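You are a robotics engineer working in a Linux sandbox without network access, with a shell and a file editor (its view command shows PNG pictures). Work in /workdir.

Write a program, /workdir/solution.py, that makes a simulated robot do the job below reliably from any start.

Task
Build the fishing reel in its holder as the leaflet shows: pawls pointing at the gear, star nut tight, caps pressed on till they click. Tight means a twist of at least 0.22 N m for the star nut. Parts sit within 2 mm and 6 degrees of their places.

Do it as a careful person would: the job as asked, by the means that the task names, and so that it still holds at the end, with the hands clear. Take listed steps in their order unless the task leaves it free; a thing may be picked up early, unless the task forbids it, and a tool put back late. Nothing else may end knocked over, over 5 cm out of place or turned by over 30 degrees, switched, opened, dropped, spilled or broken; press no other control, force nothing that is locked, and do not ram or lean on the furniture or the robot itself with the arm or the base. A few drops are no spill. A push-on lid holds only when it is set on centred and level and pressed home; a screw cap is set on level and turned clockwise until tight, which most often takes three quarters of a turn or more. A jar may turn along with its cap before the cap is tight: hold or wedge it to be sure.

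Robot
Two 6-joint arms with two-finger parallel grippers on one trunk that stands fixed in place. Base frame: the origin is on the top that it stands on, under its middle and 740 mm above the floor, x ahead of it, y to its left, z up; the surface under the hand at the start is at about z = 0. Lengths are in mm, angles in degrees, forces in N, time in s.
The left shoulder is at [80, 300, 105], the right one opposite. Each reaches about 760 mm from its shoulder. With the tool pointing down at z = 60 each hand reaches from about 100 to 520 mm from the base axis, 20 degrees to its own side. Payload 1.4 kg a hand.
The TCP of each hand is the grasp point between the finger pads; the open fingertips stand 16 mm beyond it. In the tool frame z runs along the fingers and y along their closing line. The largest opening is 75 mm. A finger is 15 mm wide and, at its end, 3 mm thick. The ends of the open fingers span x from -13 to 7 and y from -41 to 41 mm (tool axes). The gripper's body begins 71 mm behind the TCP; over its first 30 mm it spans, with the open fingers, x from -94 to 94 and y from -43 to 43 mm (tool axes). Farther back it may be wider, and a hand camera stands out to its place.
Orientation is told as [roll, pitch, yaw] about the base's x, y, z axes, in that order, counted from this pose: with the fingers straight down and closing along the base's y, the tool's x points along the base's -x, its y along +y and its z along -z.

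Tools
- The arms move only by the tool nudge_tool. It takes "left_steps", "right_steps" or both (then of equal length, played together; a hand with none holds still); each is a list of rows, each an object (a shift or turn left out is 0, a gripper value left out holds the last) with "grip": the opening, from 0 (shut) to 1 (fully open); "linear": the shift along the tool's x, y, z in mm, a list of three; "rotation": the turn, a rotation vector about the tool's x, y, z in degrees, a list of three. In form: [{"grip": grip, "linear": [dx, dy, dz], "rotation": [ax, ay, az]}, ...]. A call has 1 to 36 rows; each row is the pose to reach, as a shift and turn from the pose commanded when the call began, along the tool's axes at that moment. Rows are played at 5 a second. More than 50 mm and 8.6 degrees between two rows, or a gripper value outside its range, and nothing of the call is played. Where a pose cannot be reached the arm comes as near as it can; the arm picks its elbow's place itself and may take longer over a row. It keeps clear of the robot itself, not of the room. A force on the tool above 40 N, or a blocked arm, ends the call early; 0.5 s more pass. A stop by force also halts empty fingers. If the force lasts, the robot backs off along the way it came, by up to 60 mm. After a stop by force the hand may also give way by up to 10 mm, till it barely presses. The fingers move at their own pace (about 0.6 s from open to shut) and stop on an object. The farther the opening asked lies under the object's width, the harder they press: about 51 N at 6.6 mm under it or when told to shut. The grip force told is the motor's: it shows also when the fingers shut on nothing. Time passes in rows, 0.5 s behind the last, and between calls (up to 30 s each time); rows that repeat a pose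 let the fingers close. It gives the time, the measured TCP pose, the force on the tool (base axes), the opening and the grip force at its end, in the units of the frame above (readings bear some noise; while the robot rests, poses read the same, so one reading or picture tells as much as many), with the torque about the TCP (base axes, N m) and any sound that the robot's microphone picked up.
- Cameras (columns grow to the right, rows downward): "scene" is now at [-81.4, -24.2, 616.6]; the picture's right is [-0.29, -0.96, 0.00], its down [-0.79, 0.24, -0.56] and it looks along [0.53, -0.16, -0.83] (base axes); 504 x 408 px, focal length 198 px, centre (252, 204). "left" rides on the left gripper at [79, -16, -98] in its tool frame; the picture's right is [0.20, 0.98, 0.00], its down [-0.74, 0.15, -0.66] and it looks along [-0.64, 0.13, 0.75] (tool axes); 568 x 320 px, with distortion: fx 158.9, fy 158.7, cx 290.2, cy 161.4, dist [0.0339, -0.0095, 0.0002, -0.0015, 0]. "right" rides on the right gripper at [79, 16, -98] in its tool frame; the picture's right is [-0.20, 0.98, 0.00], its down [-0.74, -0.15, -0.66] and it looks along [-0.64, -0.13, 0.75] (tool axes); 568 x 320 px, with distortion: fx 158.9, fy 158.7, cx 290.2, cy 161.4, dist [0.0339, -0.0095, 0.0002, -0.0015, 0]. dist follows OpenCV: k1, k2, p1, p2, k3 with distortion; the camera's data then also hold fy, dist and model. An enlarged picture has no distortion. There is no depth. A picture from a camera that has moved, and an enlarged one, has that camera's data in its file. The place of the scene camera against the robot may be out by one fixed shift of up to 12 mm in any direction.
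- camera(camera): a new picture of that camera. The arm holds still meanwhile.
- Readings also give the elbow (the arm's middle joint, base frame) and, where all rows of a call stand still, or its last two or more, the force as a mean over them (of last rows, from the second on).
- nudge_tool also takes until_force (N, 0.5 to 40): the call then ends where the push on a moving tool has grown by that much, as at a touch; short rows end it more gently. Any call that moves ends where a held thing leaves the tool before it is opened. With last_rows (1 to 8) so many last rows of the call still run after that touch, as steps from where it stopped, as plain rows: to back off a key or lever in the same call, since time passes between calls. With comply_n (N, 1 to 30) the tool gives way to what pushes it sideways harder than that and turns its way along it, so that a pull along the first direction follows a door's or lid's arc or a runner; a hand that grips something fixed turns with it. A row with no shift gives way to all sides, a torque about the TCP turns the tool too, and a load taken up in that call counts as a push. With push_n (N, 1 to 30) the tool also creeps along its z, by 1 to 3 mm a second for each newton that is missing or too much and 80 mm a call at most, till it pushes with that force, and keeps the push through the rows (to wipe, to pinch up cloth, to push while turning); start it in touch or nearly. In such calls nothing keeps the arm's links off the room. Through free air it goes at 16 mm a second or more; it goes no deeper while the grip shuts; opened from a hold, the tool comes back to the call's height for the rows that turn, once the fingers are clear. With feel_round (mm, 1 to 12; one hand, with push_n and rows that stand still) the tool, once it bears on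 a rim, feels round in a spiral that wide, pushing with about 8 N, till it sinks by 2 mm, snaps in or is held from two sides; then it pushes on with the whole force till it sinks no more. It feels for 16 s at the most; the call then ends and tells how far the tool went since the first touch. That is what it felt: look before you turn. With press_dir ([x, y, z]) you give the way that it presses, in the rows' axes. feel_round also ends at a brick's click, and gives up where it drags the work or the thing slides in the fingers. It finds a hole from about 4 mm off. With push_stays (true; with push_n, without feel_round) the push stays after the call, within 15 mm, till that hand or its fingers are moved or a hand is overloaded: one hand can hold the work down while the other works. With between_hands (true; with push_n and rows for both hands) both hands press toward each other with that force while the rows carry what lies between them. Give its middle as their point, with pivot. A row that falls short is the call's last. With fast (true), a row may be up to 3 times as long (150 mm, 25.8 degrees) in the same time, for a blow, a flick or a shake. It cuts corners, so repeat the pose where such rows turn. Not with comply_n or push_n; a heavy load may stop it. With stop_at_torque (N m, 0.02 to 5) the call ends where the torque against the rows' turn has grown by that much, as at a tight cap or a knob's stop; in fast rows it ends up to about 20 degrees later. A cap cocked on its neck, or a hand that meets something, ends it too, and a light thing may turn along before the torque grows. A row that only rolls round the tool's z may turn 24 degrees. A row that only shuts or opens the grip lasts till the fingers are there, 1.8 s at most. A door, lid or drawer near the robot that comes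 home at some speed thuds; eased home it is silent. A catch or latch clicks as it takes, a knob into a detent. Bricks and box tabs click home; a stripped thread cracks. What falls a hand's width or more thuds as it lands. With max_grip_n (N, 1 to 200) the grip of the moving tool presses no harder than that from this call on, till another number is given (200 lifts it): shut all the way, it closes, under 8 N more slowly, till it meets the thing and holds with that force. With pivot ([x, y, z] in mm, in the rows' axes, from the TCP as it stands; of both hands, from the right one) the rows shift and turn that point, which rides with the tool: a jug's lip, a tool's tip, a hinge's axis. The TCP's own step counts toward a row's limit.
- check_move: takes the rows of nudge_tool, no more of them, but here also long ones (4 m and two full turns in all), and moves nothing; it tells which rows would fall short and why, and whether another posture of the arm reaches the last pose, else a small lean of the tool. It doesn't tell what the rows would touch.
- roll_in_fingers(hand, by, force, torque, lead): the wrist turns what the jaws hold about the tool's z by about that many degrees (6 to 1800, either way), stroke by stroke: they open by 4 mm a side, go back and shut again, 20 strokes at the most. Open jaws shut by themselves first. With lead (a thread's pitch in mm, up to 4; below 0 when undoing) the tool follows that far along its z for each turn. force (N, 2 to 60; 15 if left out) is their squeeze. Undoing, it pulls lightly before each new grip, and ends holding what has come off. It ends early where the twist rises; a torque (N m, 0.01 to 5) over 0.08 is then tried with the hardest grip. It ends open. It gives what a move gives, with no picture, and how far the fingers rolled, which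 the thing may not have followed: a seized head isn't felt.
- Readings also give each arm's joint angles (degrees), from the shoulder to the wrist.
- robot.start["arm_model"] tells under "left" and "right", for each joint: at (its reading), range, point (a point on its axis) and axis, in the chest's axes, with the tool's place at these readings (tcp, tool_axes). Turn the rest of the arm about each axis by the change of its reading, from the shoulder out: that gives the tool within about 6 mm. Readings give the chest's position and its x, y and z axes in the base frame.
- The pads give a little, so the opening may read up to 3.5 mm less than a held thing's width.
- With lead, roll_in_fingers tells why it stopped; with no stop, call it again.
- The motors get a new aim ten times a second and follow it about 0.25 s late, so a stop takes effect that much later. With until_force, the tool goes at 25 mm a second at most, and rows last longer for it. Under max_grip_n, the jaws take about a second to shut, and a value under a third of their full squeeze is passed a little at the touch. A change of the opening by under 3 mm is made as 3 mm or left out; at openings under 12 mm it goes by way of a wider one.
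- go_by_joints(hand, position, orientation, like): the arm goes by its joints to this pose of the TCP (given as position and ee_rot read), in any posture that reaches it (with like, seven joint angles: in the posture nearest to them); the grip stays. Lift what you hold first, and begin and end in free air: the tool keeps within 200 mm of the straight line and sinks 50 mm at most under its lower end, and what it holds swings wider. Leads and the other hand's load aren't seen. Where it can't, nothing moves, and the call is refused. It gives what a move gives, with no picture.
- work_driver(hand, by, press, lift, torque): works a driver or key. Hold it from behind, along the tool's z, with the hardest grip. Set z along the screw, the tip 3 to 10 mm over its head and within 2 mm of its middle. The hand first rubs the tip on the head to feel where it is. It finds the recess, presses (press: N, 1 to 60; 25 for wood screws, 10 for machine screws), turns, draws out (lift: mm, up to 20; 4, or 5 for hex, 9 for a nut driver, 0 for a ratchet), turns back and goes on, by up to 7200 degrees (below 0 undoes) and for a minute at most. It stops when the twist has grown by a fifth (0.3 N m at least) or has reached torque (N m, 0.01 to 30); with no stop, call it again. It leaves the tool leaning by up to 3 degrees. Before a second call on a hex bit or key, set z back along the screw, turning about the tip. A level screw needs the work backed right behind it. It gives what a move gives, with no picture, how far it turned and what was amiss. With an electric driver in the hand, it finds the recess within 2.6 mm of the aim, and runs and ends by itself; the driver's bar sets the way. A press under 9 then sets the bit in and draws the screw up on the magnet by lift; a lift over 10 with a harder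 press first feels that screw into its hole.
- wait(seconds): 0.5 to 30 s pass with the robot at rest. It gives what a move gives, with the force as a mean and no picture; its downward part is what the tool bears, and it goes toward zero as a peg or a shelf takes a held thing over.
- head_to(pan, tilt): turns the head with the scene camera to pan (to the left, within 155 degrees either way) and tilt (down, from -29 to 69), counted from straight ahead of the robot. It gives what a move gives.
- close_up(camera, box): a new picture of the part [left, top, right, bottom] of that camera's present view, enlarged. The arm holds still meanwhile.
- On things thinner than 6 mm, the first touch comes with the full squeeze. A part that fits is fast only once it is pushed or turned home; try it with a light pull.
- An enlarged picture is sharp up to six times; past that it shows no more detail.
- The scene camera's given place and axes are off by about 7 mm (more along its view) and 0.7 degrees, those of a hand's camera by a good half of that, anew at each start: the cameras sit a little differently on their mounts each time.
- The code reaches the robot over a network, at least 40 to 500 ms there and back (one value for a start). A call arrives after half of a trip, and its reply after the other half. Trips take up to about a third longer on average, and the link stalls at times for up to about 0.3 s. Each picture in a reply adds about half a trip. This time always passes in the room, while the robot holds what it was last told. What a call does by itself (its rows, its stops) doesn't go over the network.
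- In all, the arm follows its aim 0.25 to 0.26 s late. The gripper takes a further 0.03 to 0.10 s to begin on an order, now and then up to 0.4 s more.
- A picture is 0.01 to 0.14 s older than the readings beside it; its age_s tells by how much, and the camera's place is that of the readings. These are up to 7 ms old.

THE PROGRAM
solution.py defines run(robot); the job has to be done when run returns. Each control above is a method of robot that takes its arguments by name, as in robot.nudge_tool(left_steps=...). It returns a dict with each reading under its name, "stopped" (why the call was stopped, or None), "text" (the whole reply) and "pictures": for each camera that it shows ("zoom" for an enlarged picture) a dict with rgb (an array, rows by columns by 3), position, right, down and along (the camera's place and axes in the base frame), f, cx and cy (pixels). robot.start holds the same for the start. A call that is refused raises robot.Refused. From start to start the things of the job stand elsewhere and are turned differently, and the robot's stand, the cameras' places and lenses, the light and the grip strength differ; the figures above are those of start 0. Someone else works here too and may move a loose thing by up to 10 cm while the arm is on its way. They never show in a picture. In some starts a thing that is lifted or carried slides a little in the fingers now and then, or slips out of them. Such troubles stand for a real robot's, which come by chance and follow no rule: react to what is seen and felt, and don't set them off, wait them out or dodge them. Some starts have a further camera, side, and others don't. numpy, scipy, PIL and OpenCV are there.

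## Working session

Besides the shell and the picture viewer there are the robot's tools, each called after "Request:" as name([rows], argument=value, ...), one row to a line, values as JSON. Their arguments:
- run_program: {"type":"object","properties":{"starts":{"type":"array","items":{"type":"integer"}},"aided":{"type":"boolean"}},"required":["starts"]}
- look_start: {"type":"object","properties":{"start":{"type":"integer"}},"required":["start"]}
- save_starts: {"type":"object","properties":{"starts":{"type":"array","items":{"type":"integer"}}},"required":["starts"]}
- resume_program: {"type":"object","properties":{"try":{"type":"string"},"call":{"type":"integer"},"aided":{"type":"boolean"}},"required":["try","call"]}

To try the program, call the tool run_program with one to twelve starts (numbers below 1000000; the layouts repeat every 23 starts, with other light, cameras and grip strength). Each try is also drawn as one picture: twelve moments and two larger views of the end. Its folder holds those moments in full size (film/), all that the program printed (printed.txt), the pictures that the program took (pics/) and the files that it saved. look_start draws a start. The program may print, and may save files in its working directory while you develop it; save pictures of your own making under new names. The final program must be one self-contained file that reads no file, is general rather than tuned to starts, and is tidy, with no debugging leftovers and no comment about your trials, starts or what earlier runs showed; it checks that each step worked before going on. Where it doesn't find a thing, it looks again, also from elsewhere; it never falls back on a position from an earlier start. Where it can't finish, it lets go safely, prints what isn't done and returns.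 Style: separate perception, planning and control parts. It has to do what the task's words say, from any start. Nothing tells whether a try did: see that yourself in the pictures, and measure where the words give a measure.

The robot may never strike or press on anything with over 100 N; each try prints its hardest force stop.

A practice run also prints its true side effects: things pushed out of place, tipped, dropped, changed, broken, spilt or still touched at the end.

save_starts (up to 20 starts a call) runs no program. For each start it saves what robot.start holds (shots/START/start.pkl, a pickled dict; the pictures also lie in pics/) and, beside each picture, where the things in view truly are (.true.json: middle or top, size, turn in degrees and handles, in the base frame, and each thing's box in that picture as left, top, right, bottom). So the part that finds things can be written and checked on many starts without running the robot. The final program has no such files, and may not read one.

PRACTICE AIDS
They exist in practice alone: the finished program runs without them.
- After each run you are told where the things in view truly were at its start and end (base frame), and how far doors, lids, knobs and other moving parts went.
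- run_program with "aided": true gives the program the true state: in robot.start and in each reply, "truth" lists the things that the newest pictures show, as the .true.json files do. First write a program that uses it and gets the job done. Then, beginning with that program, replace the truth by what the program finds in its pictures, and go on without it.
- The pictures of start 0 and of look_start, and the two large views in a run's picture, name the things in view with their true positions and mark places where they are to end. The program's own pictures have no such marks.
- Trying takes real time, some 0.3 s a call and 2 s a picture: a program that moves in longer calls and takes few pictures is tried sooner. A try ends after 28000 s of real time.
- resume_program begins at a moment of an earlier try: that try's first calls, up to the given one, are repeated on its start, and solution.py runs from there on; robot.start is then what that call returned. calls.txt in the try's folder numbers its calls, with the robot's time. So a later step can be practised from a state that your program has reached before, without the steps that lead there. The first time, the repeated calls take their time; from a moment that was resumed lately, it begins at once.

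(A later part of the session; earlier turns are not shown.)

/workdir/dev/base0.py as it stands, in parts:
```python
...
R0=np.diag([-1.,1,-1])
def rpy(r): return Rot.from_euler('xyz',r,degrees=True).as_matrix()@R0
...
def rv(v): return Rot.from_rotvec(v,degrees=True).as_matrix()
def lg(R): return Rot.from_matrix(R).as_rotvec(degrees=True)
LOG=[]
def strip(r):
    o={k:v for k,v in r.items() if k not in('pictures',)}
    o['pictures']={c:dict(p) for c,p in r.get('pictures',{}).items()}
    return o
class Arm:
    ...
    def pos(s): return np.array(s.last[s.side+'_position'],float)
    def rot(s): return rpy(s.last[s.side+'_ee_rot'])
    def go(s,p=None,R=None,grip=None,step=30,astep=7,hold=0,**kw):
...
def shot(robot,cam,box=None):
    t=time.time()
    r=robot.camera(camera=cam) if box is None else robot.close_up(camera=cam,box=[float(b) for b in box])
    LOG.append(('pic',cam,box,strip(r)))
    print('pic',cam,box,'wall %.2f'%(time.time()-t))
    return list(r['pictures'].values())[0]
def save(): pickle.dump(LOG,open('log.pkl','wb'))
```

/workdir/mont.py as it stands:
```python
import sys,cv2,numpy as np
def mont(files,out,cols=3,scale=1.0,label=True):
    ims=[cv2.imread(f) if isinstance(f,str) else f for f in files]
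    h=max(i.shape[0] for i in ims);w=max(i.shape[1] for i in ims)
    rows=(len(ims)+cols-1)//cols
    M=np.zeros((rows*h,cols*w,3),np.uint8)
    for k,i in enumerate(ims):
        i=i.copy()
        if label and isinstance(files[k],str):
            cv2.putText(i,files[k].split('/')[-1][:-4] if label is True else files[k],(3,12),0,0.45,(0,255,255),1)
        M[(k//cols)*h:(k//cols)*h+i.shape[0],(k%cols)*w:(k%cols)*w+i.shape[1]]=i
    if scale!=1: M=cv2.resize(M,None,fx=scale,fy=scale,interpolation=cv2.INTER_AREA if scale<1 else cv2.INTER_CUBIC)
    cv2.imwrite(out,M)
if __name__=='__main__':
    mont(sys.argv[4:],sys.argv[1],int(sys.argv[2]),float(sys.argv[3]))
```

View /workdir/v/a.png

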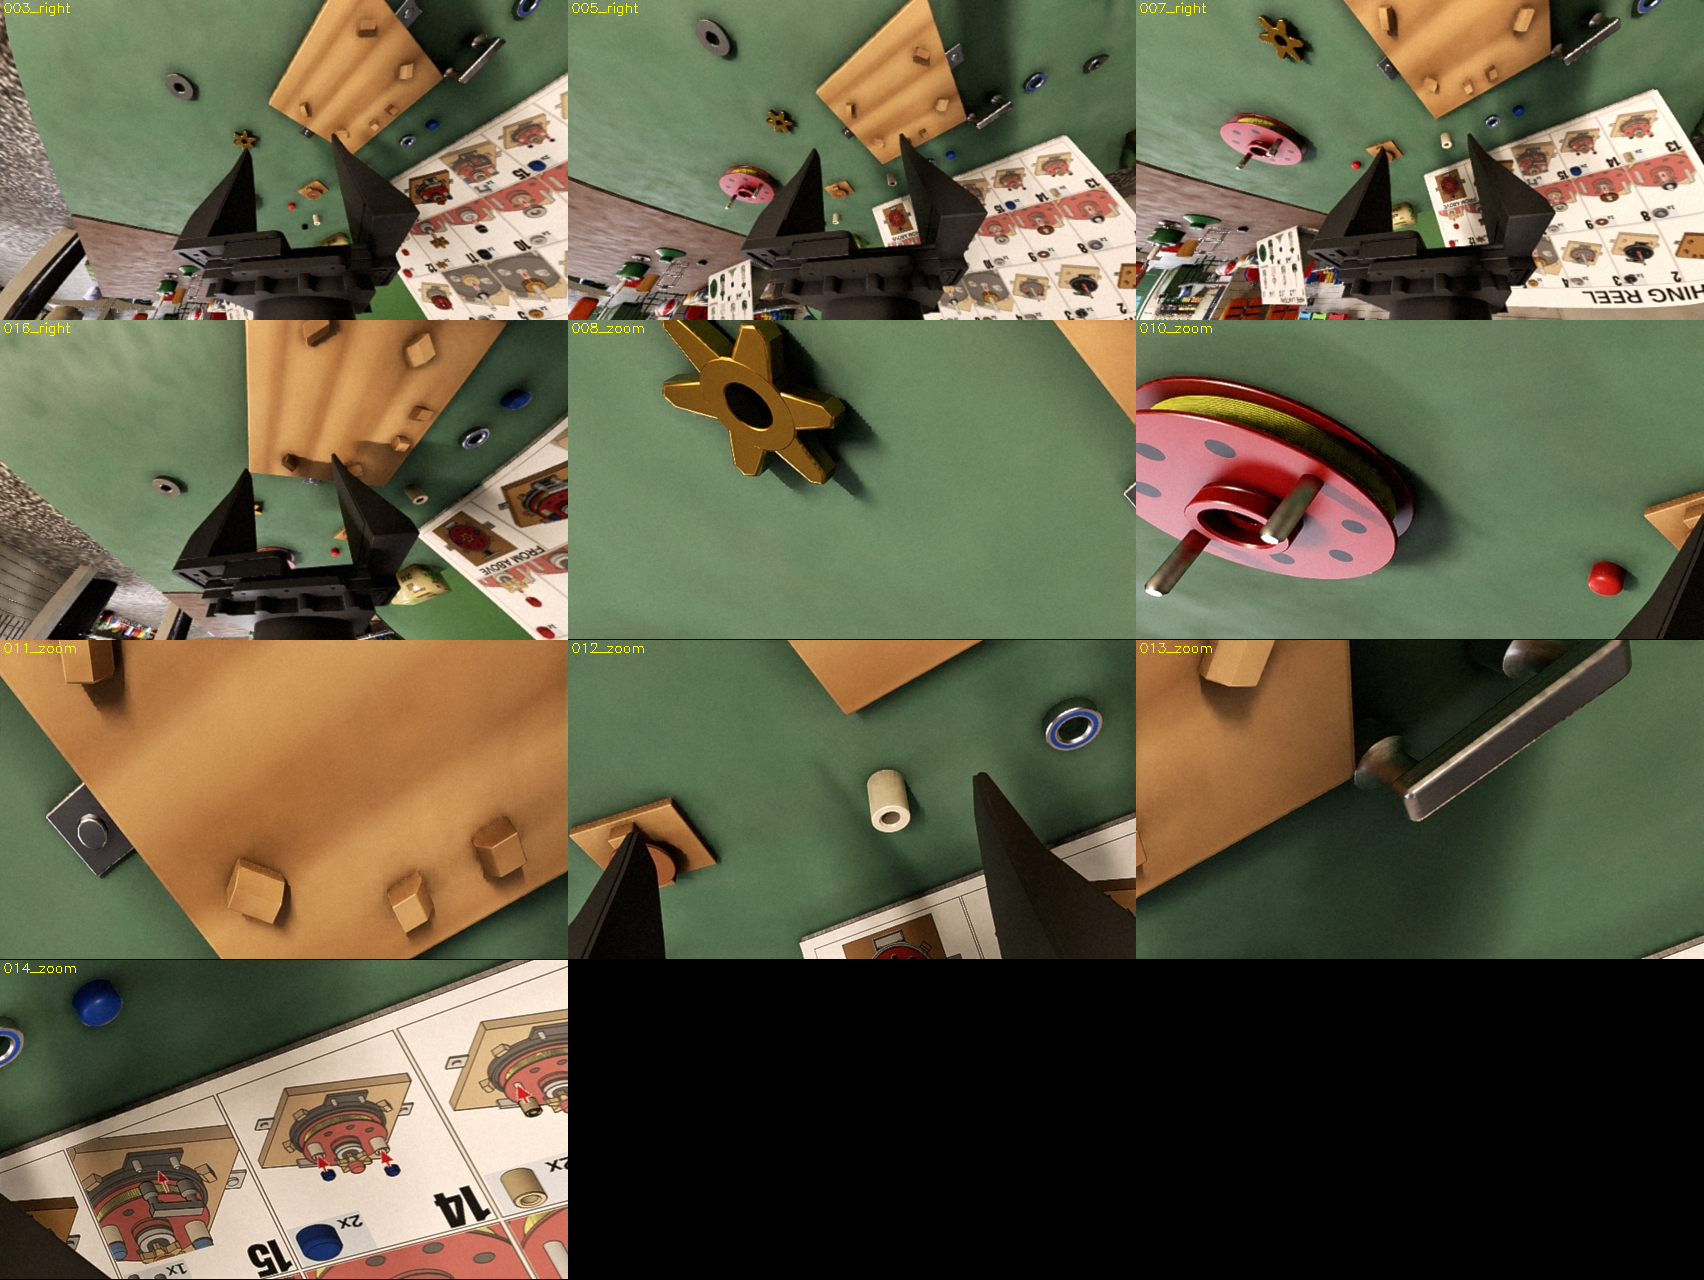

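```bash
cd /workdir; cat > dev/kin0.py <<'EOF'
BASE={'left':np.array([60.,300,105]),'right':np.array([60.,-300,105])}
L1,L2,A2,L3,L4,OFF=264.,252.24,13.76,74.,166.4,44.
LO=np.array([-148,-88,2,-88,2,-118.]);HI=np.array([148,118,175,88,178,118.])
def Rx(a): return rv([a,0,0])
def Ry(a): return rv([0,a,0])
def Rz(a): return rv([0,0,a])
# canonical joints: yaw(left positive), shoulder, elbow, pitch, swing, roll
def canon(side,j):
    j=np.array(j,float)[[0,1,3,4,5,6]]
    if side=='left': return np.array([-j[0],j[1],j[2],j[3],j[4]-90,-j[5]])
    return np.array([j[0],j[1],j[2],j[3],90-j[4],j[5]])
def fk(side,q):
    Z=Rz(q[0]);p=BASE[side]+Z@np.array([20,0,0.])
    p=p+Z@Ry(q[1])@np.array([0,0,L1]);p=p+Z@Ry(q[1]+q[2]-A2)@np.array([0,0,L2])
    R=Z@Ry(q[1]+q[2]+q[3]);p=p+R@np.array([0,0,L3])
    R=R@Rx(-q[4])@Rz(q[5])
    return p+R@np.array([OFF,0,L4]),R
def ik(side,p,R):
    w=np.asarray(p,float)-R@np.array([OFF,0,L4])-BASE[side]
    q0=np.degrees(np.arctan2(w[1],w[0]));M=Rz(-q0)@R
    q4=np.degrees(np.arcsin(np.clip(M[1,2],-1,1)));ph=np.degrees(np.arctan2(M[0,2],M[2,2]))%360
    N=(Ry(ph)@Rx(-q4)).T@M;q5=np.degrees(np.arctan2(N[1,0],N[0,0]))
    r=np.hypot(w[0],w[1])-20-L3*np.sin(np.radians(ph));z=w[2]-L3*np.cos(np.radians(ph))
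    d=np.hypot(r,z);c=(d*d-L1*L1-L2*L2)/(2*L1*L2)
    if abs(c)>1: return None
    e=np.degrees(np.arccos(c))
    q1=np.degrees(np.arctan2(r,z))-np.degrees(np.arctan2(L2*np.sin(np.radians(e)),L1+L2*c))
    q2=e+A2
    return np.array([q0,q1,q2,ph-q1-q2,q4,q5])
def ok(q,m=1): return q is not None and np.all(np.abs(q[[0,3,4,5]])<np.array([148,88,88,118])-m) and -88<q[1]<118-m and q[2]<175-m
EOF
python3 - <<'EOF'
exec(open('dev/base0.py').read());exec(open('dev/kin0.py').read())
L=pickle.load(open('runs/005_start0/log.pkl','rb'))
S=[e[-1] for e in L if e[0]=='go'][:5]+[pickle.load(open(f'shots/{s}/start.pkl','rb')) for s in (5,10,12,15,9)]
for r in S:
  for side in('left','right'):
    q=canon(side,r[side+'_joint angles']);p,R=fk(side,q)
    print(side,np.round(p-r[side+'_position'],1),np.round(lg(R@rpy(r[side+'_ee_rot']).T),1),np.round(ik(side,r[side+'_position'],rpy(r[side+'_ee_rot']))-q,1))
for pitch in (0,10,20,30,45,60,75):
    out=[]
    for z in (8,60,100,130,160,190):
        rr=[r for r in range(0,800,5) if ok(ik('right',[60+r,-300,z],rpy([0,-pitch,0])))]
        out.append((z,rr[0],rr[-1]) if rr else None)
    print(pitch,out)
EOF
```

```text
left [ 0.1  0.1 -0.3] [-0.  0. -0.] [-0. -0. -0.  0.  0. -0.]
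right [ 0.  -0.  -0.1] [-0.  0.  0.] [-0. -0. -0.  0.  0. -0.]
left [ 0.1  0.1 -0.3] [-0.  0. -0.] [-0. -0. -0.  0.  0. -0.]
right [-0.3 -0.  -0.3] [-0.   0.1  0. ] [ 0.  -0.  -0.1 -0.   0.   0. ]
left [ 0.1  0.1 -0.3] [-0.  0. -0.] [-0. -0. -0.  0.  0. -0.]
right [-0.3 -0.2 -0. ] [0. 0. 0.] [ 0.   0.1 -0.1  0.  -0.   0. ]
left [ 0.1  0.  -0.3] [-0.  0. -0.] [-0. -0. -0.  0.  0. -0.]
right [-0.2 -0.3 -0.6] [-0.  0. -0.] [ 0.   0.1 -0.3  0.2  0.  -0. ]
left [ 0.1  0.1 -0.3] [-0.  0. -0.] [-0. -0. -0.  0.  0. -0.]
right [ 0.1 -0.3 -0.2] [-0.1  0.  -0. ] [ 0.  -0.1  0.  -0.   0.1  0. ]
left [ 0.1  0.4 -0.1] [ 0.  0. -0.] [-0. -0.  0.  0. -0. -0.]
right [ 0.1 -0.1 -0.3] [0.  0.1 0.1] [-0.  -0.1  0.  -0.   0.   0.1]
left [-0.3 -0.1 -0.4] [-0.  0.  0.] [-0.   0.  -0.1  0.   0.  -0. ]
right [ 0.3  0.1 -0.6] [-0.  0.  0.] [-0.  -0.1 -0.   0.1  0.  -0. ]
left [ 0.   0.1 -0.1] [-0.  0.  0.] [-0.  -0.1  0.  -0.  -0.  -0. ]
right [-0.4 -0.2 -0.3] [-0.   0.1  0. ] [ 0.  -0.  -0.1 -0.   0.   0. ]
left [ 0.1 -0.1 -0.3] [-0.1  0.  -0.1] [-0.  -0.1  0.   0.   0.1 -0.1]
right [ 0.1  0.3 -0.2] [-0.   0.   0.1] [-0.1 -0.  -0.   0.   0.   0. ]
left [ 0.4  0.  -0.2] [ 0.  0. -0.] [-0.  -0.1  0.1 -0.  -0.  -0. ]
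right [ 0.2 -0.1  0.2] [-0.1  0.  -0.1] [ 0.  -0.1  0.1 -0.1  0.  -0.1]
0 [(8, 0, 465), (60, 10, 440), (100, 40, 405), (130, 80, 370), (160, 135, 310), None]
10 [(8, 0, 510), (60, 15, 490), (100, 40, 470), (130, 65, 445), (160, 95, 410), (190, 145, 360)]
20 [(8, 20, 555), (60, 25, 535), (100, 40, 520), (130, 55, 500), (160, 75, 480), (190, 105, 450)]
30 [(8, 60, 600), (60, 50, 580), (100, 50, 565), (130, 50, 550), (160, 60, 530), (190, 80, 510)]
45 [(8, 130, 660), (60, 105, 650), (100, 90, 635), (130, 90, 620), (160, 90, 605), (190, 90, 585)]
60 [(8, 275, 715), (60, 175, 705), (100, 150, 695), (130, 125, 685), (160, 125, 675), (190, 125, 660)]
75 [(8, 330, 755), (60, 310, 750), (100, 215, 745), (130, 200, 740), (160, 180, 730), (190, 155, 720)]
```

```bash
cd /workdir; cat >> dev/kin0.py <<'EOF'
def toolR(yaw,pitch=0,roll=0):
    return Rz(yaw)@Ry(-pitch)@Rz(roll)@R0
def proj(pic,P):
    P=np.atleast_2d(P)-pic['position'];x=P@pic['right']/(P@pic['along']);y=P@pic['down']/(P@pic['along'])
    if 'dist' in pic:
        k1,k2,p1,p2,k3=pic['dist'];r2=x*x+y*y;f=1+k1*r2+k2*r2*r2
        x,y=x*f+2*p1*x*y+p2*(r2+2*x*x),y*f+p1*(r2+2*y*y)+2*p2*x*y
    return np.stack([pic['f']*x+pic['cx'],pic.get('fy',pic['f'])*y+pic['cy']],1)
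def zoom_at(robot,cam,pic,P,z=6):
    h,w=pic['rgb'].shape[:2];u,v=proj(pic,P)[0];a,b=w/z/2,h/z/2
    u=np.clip(u,a,w-a);v=np.clip(v,b,h-b)
    return shot(robot,cam,[u-a,v-b,u+a,v+b])
EOF
cat > exp/e2.py <<'EOF'
def run(robot):
    a=Arm(robot,'right')
    a.go([400,-280,200],toolR(5,20))
    a.go([545,-55,275],toolR(40,55))
    pic=shot(robot,'right')
    for y in (10,70,130):
        for x in (110,230,350):
            shot(robot,'right',[x,y,x+142,y+80])
    a.go([300,-100,250],toolR(40,20))
    a.go([230,-30,250],toolR(55,20))
    pic=shot(robot,'scene')
    zoom_at(robot,'scene',pic,a.p+[-20,-20,70],2.5)
    a.go([230,-30,250],toolR(55,20,90))
    zoom_at(robot,'scene',pic,a.p+[-20,-20,70],2.5)
    a.go([230,-30,250],toolR(55,20,-90))
    zoom_at(robot,'scene',pic,a.p+[-20,-20,70],2.5)
    a.go([260,100,300],toolR(60,90,0))
    zoom_at(robot,'scene',pic,a.p+[-20,-50,0],2.5)
    a.go(grip=0,hold=4)
    zoom_at(robot,'scene',pic,a.p+[-20,-50,0],2.5)
    a.go([260,100,300],toolR(60,90,-90))
    zoom_at(robot,'scene',pic,a.p+[-20,-50,0],2.5)
    save()
EOF
cat dev/base0.py dev/kin0.py exp/e2.py > solution.py
```

```text
(no output)
```

Request:
run_program(starts=[0])

```text
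start 0: the program ran to its end; ended at 29 s after 26 calls; force stops 0; side effects: none; picture: runs/006_start0/film.png
truly, at the start (base frame, mm): reel back plate middle [184.0, -76.0, 49.0], turned 140.0 degrees; check pawl middle [107.0, 82.0, 5.0], turned -32.0 degrees; ratchet gear middle [70.0, 152.0, 5.0], turned 41.0 degrees; ball bearing middle [520.0, -95.0, 4.0], turned 180.0 degrees; line spool middle [628.0, -484.0, 29.0], turned 125.0 degrees; ball bearing middle [349.0, -14.0, 4.0], turned -120.0 degrees; cork washer middle [633.0, -281.0, 17.0], turned -59.0 degrees; pressure plate middle [353.0, -442.0, 4.0], turned 97.0 degrees; spacer sleeve middle [815.0, -326.0, 6.0], turned -22.0 degrees; reel handle middle [764.0, -285.0, 13.0], turned 85.0 degrees; reel handle middle [571.0, -165.0, 13.0], turned -42.0 degrees; line guard middle [391.0, -70.0, 21.0], turned 149.0 degrees; star nut middle [455.0, -388.0, 6.0], turned 153.0 degrees; spindle cap middle [687.0, -345.0, 7.0], turned 49.0 degrees; handle cap middle [493.0, -63.0, 7.0], turned 124.0 degrees; sea line box middle [354.0, 354.0, 55.0], turned -37.0 degrees
truly, at the end (base frame, mm): reel back plate middle [184.0, -76.0, 49.0], turned 140.0 degrees; check pawl middle [107.0, 82.0, 5.0], turned -32.0 degrees; check pawl middle [315.0, 48.0, 5.0], turned 146.0 degrees; ratchet gear middle [70.0, 152.0, 5.0], turned 41.0 degrees; ball bearing middle [520.0, -95.0, 4.0], turned 180.0 degrees; line spool middle [628.0, -484.0, 29.0], turned 125.0 degrees; ball bearing middle [349.0, -14.0, 4.0], turned -120.0 degrees; cork washer middle [633.0, -281.0, 17.0], turned -59.0 degrees; spacer sleeve middle [815.0, -326.0, 6.0], turned -22.0 degrees; reel handle middle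 [764.0, -285.0, 13.0], turned 85.0 degrees; reel handle middle [571.0, -165.0, 13.0], turned -42.0 degrees; line guard middle [391.0, -70.0, 21.0], turned 149.0 degrees; spindle cap middle [687.0, -345.0, 7.0], turned 49.0 degrees; handle cap middle [256.0, 100.0, 7.0], turned -21.0 degrees; handle cap middle [493.0, -63.0, 7.0], turned 124.0 degrees; sea line box middle [354.0, 354.0, 55.0], turned -37.0 degrees
ght None wall 0.61
pic right [110, 10, 252, 90] wall 0.39
pic right [230, 10, 372, 90] wall 0.33
pic right [350, 10, 492, 90] wall 0.33
pic right [110, 70, 252, 150] wall 0.37
pic right [230, 70, 372, 150] wall 0.35
pic right [350, 70, 492, 150] wall 0.33
pic right [110, 130, 252, 210] wall 0.44
pic right [230, 130, 372, 210] wall 0.32
pic right [350, 130, 492, 210] wall 0.30
go [ 300. -100.  250.] [  0. -20.  40.] -> [304.1, -96.0, 249.6] [0.2, -20.5, 39.9] F [-0.5, 0.0, -0.5] None t 8.1 [] wall 1.34
go [230. -30. 250.] [  0. -20.  55.] -> [230.0, -32.9, 250.4] [0.2, -20.0, 55.1] F [0.2, -1.5, -1.5] None t 9.5 [] wall 0.79
pic scene None wall 0.42
pic scene [np.float64(121.55415176026607), np.float64(87.49879677998095), np.float64(323.1541517602661), np.float64(250.69879677998094)] wall 0.40
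go [230. -30. 250.] [-20.   0. 145.] -> [231.2, -28.7, 249.0] [-19.5, -0.1, 144.7] F [-0.7, 0.7, -0.4] None t 13.1 [] wall 1.93
pic scene [np.float64(121.55415176026607), np.float64(87.49879677998095), np.float64(323.1541517602661), np.float64(250.69879677998094)] wall 0.39
go [230. -30. 250.] [ 20.   0. -35.] -> [229.6, -28.9, 248.3] [19.4, -0.4, -34.2] F [1.4, 1.4, 1.9] None t 19.1 [] wall 3.47
pic scene [np.float64(121.55415176026607), np.float64(87.49879677998095), np.float64(323.1541517602661), np.float64(250.69879677998094)] wall 0.52
solution.py:96: UserWarning: Gimbal lock detected. Setting third angle to zero since it is not possible to uniquely determine all angles.
  a.go([260,100,300],toolR(60,90,0))
go [260. 100. 300.] [ 60. -90.   0.] -> [257.7, 99.3, 304.4] [122.1, -89.5, -62.3] F [-0.7, 0.3, 2.7] None t 23.2 [] wall 2.22
pic scene [np.float64(73.7913340819329), np.float64(94.33183687814085), np.float64(275.3913340819329), np.float64(257.53183687814084)] wall 0.40
solution.py:98: UserWarning: Gimbal lock detected. Setting third angle to zero since it is not possible to uniquely determine all angles.
  a.go(grip=0,hold=4)
go [260. 100. 300.] [ 60. -90.   0.] -> [258.3, 99.7, 303.7] [149.5, -89.6, -89.7] F [-0.2, 0.9, 2.2] None t 25.4 [] wall 1.14
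pic scene [np.float64(73.7913340819329), np.float64(94.33183687814085), np.float64(275.3913340819329), np.float64(257.53183687814084)] wall 0.52
go [260. 100. 300.] [ 90.   0. -30.] -> [258.4, 100.3, 304.4] [90.3, -0.3, -30.1] F [0.3, 1.2, 1.2] None t 28.8 [] wall 1.91
pic scene [np.float64(73.7913340819329), np.float64(94.33183687814085), np.float64(275.3913340819329), np.float64(257.53183687814084)] wall 0.39
```

```bash
cd /workdir; d=$(ls -d runs/* | tail -1); ls $d/pics/*.png; grep go $d/printed.txt; python3 - <<EOF
import glob,cv2
from mont import mont
f=sorted(glob.glob('$d/pics/*zoom.png'))
mont([cv2.imread(x)[::-1,::-1] for x in f[:9]][::-1],'v/a.png',3,1)
mont(f[9:],'v/b.png',3,1)
EOF
```

```text
runs/006_start0/pics/000_left.png
runs/006_start0/pics/000_right.png
runs/006_start0/pics/000_scene.png
runs/006_start0/pics/003_right.png
runs/006_start0/pics/004_zoom.png
runs/006_start0/pics/005_zoom.png
runs/006_start0/pics/006_zoom.png
runs/006_start0/pics/007_zoom.png
runs/006_start0/pics/008_zoom.png
runs/006_start0/pics/009_zoom.png
runs/006_start0/pics/011_zoom.png
runs/006_start0/pics/012_zoom.png
runs/006_start0/pics/013_zoom.png
runs/006_start0/pics/016_scene.png
runs/006_start0/pics/017_zoom.png
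runs/006_start0/pics/019_zoom.png
runs/006_start0/pics/022_zoom.png
runs/006_start0/pics/024_zoom.png
runs/006_start0/pics/027_zoom.png
runs/006_start0/pics/029_zoom.png
go [ 400. -280.  200.] [  0. -20.   5.] -> [400.9, -280.2, 197.7] [0.0, -19.5, 4.5] F [2.6, -0.3, 2.0] None t 1.4 [] wall 0.84
go [545. -55. 275.] [  0. -55.  40.] -> [542.1, -60.9, 274.4] [0.3, -54.1, 39.0] F [-3.7, -1.7, -3.2] None t 4.0 [] wall 1.48
go [ 300. -100.  250.] [  0. -20.  40.] -> [304.1, -96.0, 249.6] [0.2, -20.5, 39.9] F [-0.5, 0.0, -0.5] None t 8.1 [] wall 1.34
go [230. -30. 250.] [  0. -20.  55.] -> [230.0, -32.9, 250.4] [0.2, -20.0, 55.1] F [0.2, -1.5, -1.5] None t 9.5 [] wall 0.79
go [230. -30. 250.] [-20.   0. 145.] -> [231.2, -28.7, 249.0] [-19.5, -0.1, 144.7] F [-0.7, 0.7, -0.4] None t 13.1 [] wall 1.93
go [230. -30. 250.] [ 20.   0. -35.] -> [229.6, -28.9, 248.3] [19.4, -0.4, -34.2] F [1.4, 1.4, 1.9] None t 19.1 [] wall 3.47
  a.go([260,100,300],toolR(60,90,0))
go [260. 100. 300.] [ 60. -90.   0.] -> [257.7, 99.3, 304.4] [122.1, -89.5, -62.3] F [-0.7, 0.3, 2.7] None t 23.2 [] wall 2.22
  a.go(grip=0,hold=4)
go [260. 100. 300.] [ 60. -90.   0.] -> [258.3, 99.7, 303.7] [149.5, -89.6, -89.7] F [-0.2, 0.9, 2.2] None t 25.4 [] wall 1.14
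go [260. 100. 300.] [ 90.   0. -30.] -> [258.4, 100.3, 304.4] [90.3, -0.3, -30.1] F [0.3, 1.2, 1.2] None t 28.8 [] wall 1.91
```

View /workdir/v/a.png

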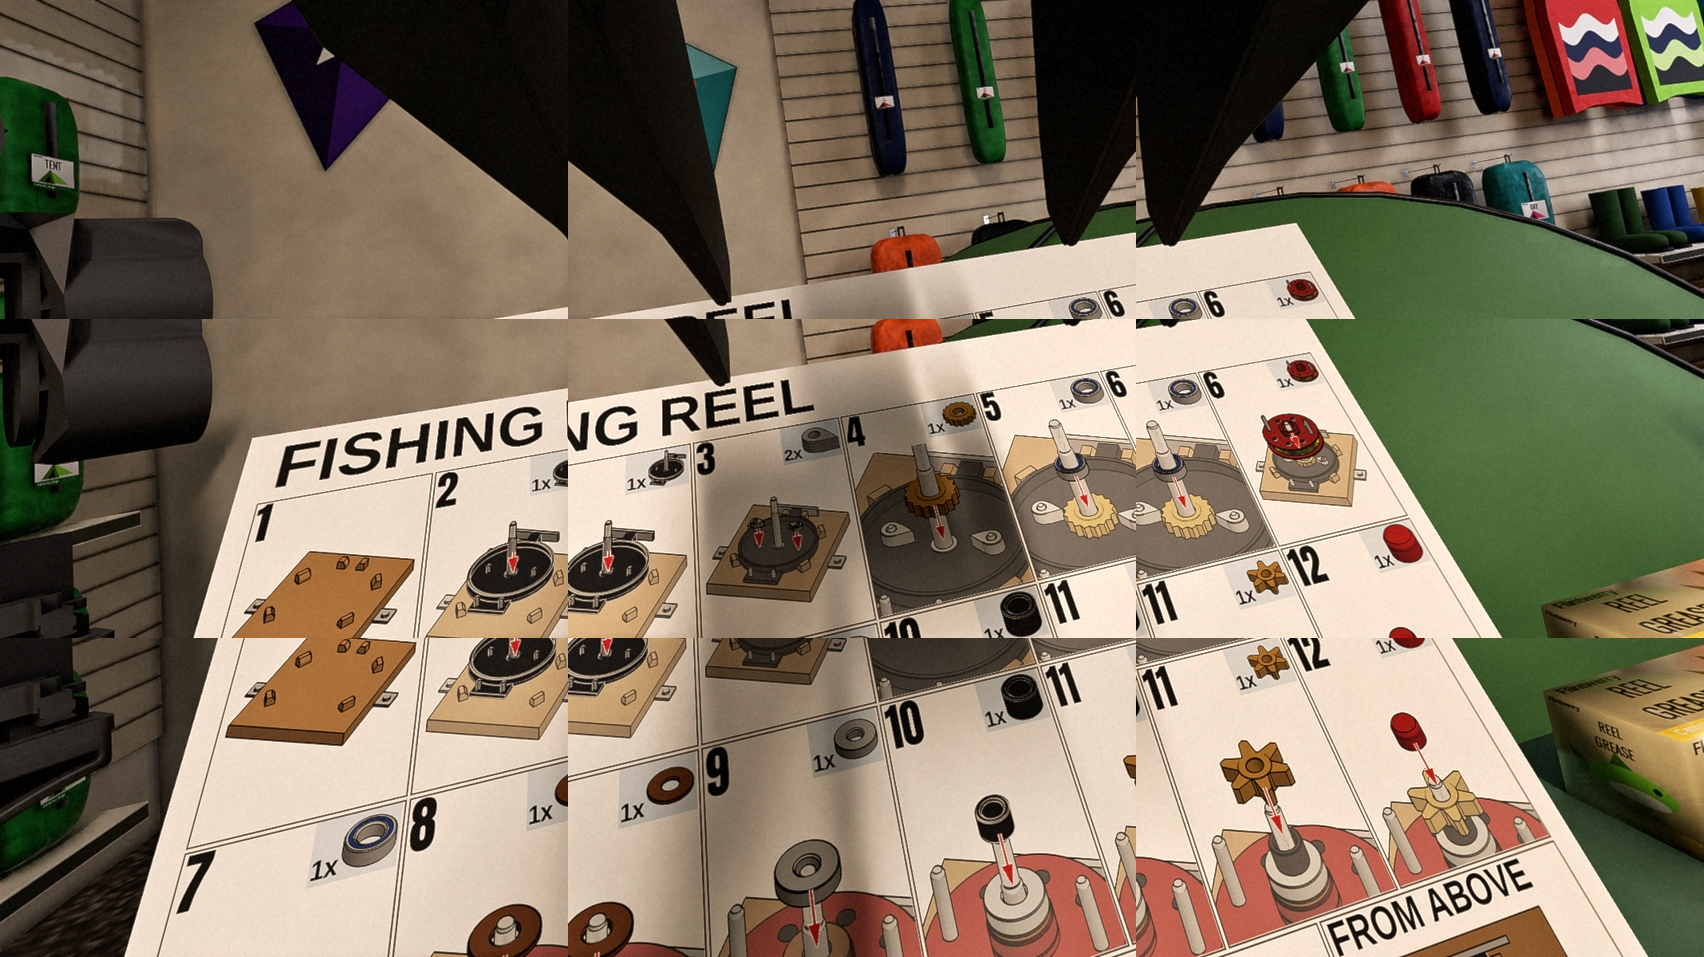

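View /workdir/v/b.png

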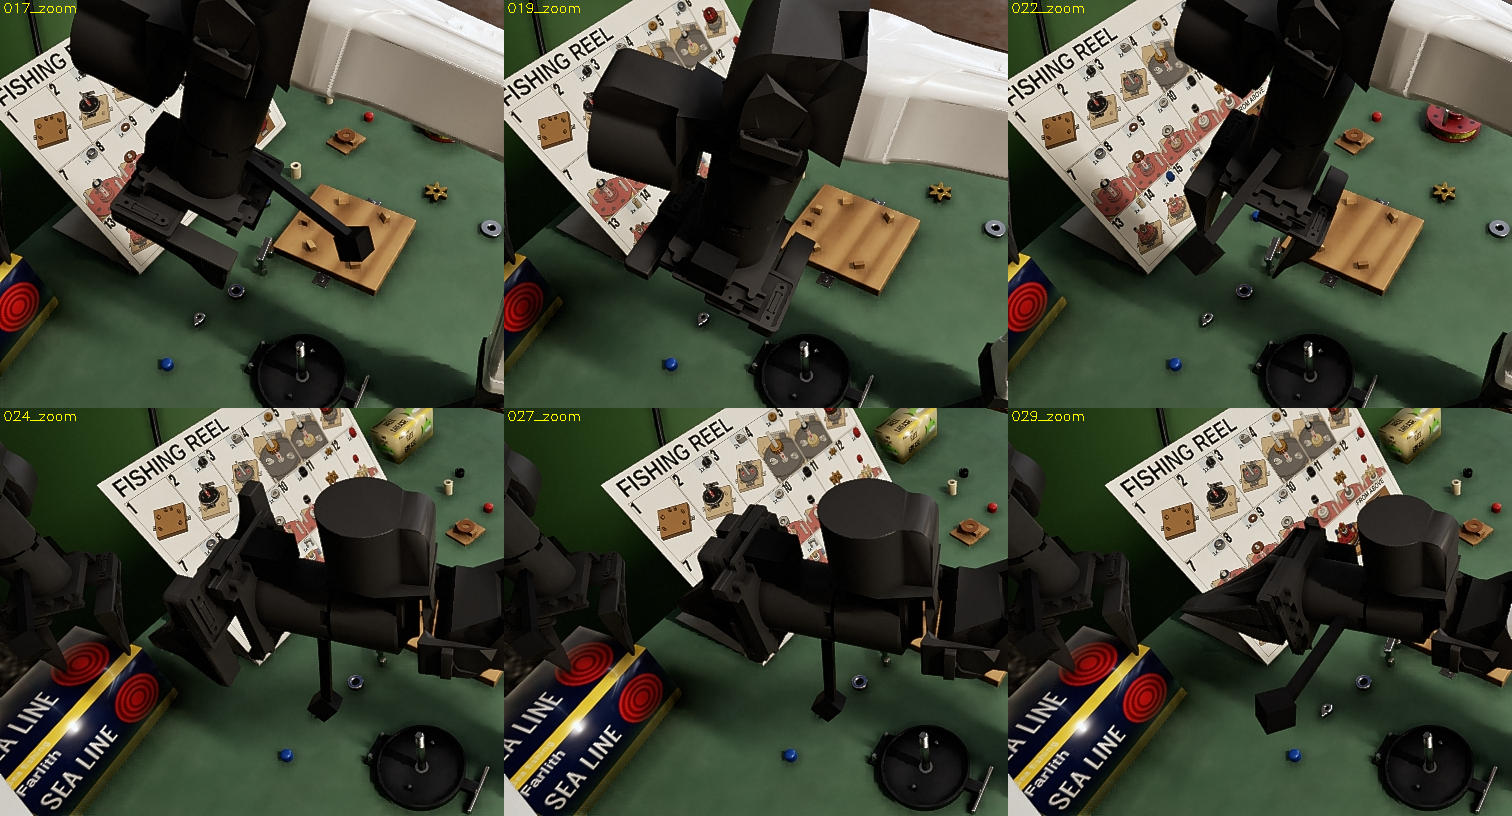

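```bash
cd /workdir; cat >> dev/kin0.py <<'EOF'
import warnings; warnings.filterwarnings('ignore')
CAM={'left':np.array([79,-16,-98.]),'right':np.array([79,16,-98.])}
def play(a,poses,grip=None,**kw):
    for i in range(0,len(poses),36):
        ch=poses[i:i+36]
        rows=[dict(linear=list(a.R.T@(p-a.p)),rotation=list(lg(a.R.T@R))) for p,R in ch]
        if grip is not None: rows[0]['grip']=grip
        a.last=a.r.nudge_tool(**{a.side+'_steps':rows},**kw)
        a.p,a.R=ch[-1]
        LOG.append(('go',a.side,a.p,a.R,strip(a.last)))
        if a.last['stopped'] or 'out of reach' in a.last['text']:
            print('!!',a.last['stopped'],[l for l in a.last['text'].split('\n') if 'reach' in l]);a.p=a.pos();a.R=a.rot();return False
    return True
def jpath(side,p0,R0_,p1,R1,step=45,astep=8):
    q0=ik(side,p0,R0_);q1=ik(side,p1,R1)
    for n in range(1,200):
        P=[fk(side,q0+(q1-q0)*k/n) for k in range(n+1)]
        if all(np.linalg.norm(P[k+1][0]-P[k][0])<step and np.linalg.norm(lg(P[k][1].T@P[k+1][1]))<astep for k in range(n)): return P[1:]
def jgo(a,p,R,hold=1,**kw):
    P=jpath(a.side,a.p,a.R,np.array(p,float),R)
    return play(a,P+[P[-1]]*hold,**kw)
def cam_pose(side,C,roll=0,pitches=(0,5,10,15,20,25,30,35,40,45,50)):
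    d=np.array(C)-BASE[side];yaw=np.degrees(np.arctan2(d[1],d[0]))
    for pit in pitches:
        R=toolR(yaw,pit,roll);p=np.array(C)-R@CAM[side]
        if ok(ik(side,p,R),3): return p,R
EOF
cat > exp/e3.py <<'EOF'
def run(robot):
    A={s:Arm(robot,s) for s in('left','right')}
    T=[('left','plate',(211,384,20),230,2.2),('left','guard',(299,536,20),170,4),('left','gear',(528,458,5),140,5),('left','pawl',(428,377,5),130,6),('left','bearing',(521,330,4),140,6),('left','hcap',(485,237,7),150,6),
       ('left','holder',(380,215,20),220,1.6),('left','spool',(178,169,25),200,2.2),('left','washer',(264,74,17),165,5),('left','handle',(387,90,13),165,6),('left','star',(165,18,6),150,5),
       ('right','scap',(297,-88,7),150,6),('right','pplate',(253,-156,4),135,6),('right','sleeve',(89,-86,6),135,6)]
    for side,name,P,h,z in T:
        a=A[side];P=np.array(P,float)
        if side=='right' and name=='scap':
            jgo(A['left'],*cam_pose('left',[200,400,250]))
        d=P-BASE[side];d[2]=0;d/=np.linalg.norm(d)
        for back,roll in((15,0),(75,0),(75,60)):
            C=P-back*(Rz(roll)@d);C[2]=h
            up=cam_pose(side,[C[0],C[1],250],roll);dn=cam_pose(side,C,roll)
            if up is None or dn is None: print('skip',name,back,roll);continue
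            if back==15: jgo(a,*up,hold=0)
            jgo(a,*dn)
            pic=shot(robot,side)
            LOG.append(('tag',name,P))
            zoom_at(robot,side,pic,P,z)
        jgo(a,*up,hold=0)
    save()
EOF
cat dev/base0.py dev/kin0.py exp/e3.py > solution.py; sed -i "s/^    print('pic'.*$//" solution.py dev/base0.py
```

```text
(no output)
```

Request:
run_program(starts=[19])

```text
start 19: the program ran to its end; ended at 117 s after 147 calls; force stops 0; side effects: none; picture: runs/007_start19/film.png
truly, at the start (base frame, mm): reel back plate middle [211.0, 384.0, 49.0], turned -23.0 degrees; check pawl middle [428.0, 377.0, 5.0], turned 57.0 degrees; ratchet gear middle [528.0, 458.0, 5.0], turned 28.0 degrees; ball bearing middle [521.0, 330.0, 4.0], turned 11.0 degrees; line spool middle [178.0, 169.0, 29.0], turned 48.0 degrees; cork washer middle [264.0, 74.0, 17.0], turned -147.0 degrees; pressure plate middle [253.0, -156.0, 4.0], turned -92.0 degrees; spacer sleeve middle [89.0, -86.0, 6.0], turned 112.0 degrees; reel handle middle [419.0, 126.0, 13.0], turned -121.0 degrees; reel handle middle [387.0, 90.0, 13.0], turned -172.0 degrees; line guard middle [299.0, 536.0, 21.0], turned 147.0 degrees; star nut middle [165.0, 18.0, 6.0], turned -86.0 degrees; spindle cap middle [297.0, -88.0, 7.0], turned -30.0 degrees; handle cap middle [553.0, 281.0, 7.0], turned -177.0 degrees; handle cap middle [485.0, 237.0, 7.0], turned 173.0 degrees; reel grease box middle [325.0, -325.0, 30.0], turned -137.0 degrees
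truly, at the end (base frame, mm): reel back plate middle [211.0, 384.0, 49.0], turned -23.0 degrees; check pawl middle [428.0, 377.0, 5.0], turned 57.0 degrees; check pawl middle [597.0, 474.0, 5.0], turned 2.0 degrees; ratchet gear middle [528.0, 458.0, 5.0], turned 28.0 degrees; ball bearing middle [521.0, 330.0, 4.0], turned 11.0 degrees; line spool middle [178.0, 169.0, 29.0], turned 48.0 degrees; ball bearing middle [641.0, 503.0, 4.0], turned 93.0 degrees; cork washer middle [264.0, 74.0, 17.0], turned -147.0 degrees; pressure plate middle [253.0, -156.0, 4.0], turned -92.0 degrees; spacer sleeve middle [89.0, -86.0, 6.0], turned 112.0 degrees; reel handle middle [419.0, 142.0, 13.0], turned -114.0 degrees; reel handle middle [403.0, 136.0, 13.0], turned -144.0 degrees; line guard middle [299.0, 536.0, 21.0], turned 147.0 degrees; star nut middle [165.0, 18.0, 6.0], turned -86.0 degrees; spindle cap middle [297.0, -88.0, 7.0], turned -30.0 degrees; handle cap middle [553.0, 281.0, 7.0], turned -177.0 degrees
skip gear 15 0
skip bearing 15 0
!! None ["right hand out of reach, approached as far as the arm can: row 4 (row 4: the arm would meet the robot's body; short by 6.0 mm and 7.0 degrees)"]
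```

```bash
cd /workdir; d=$(ls -d runs/* | tail -1); cat $d/printed.txt; python3 - <<EOF
import glob,cv2,pickle
from mont import mont
L=pickle.load(open('$d/log.pkl','rb'))
ims=[e[-1]['pictures']['zoom']['rgb'][:,:,::-1] for e in L if e[0]=='pic' and e[2] is not None]
print(len(ims))
mont(ims[:12],'v/a.png',3,1)
mont(ims[12:27],'v/b.png',3,1)
mont(ims[27:],'v/c.png',3,1)
EOF
```

```text
skip gear 15 0
skip bearing 15 0
!! None ["right hand out of reach, approached as far as the arm can: row 4 (row 4: the arm would meet the robot's body; short by 6.0 mm and 7.0 degrees)"]
40
```

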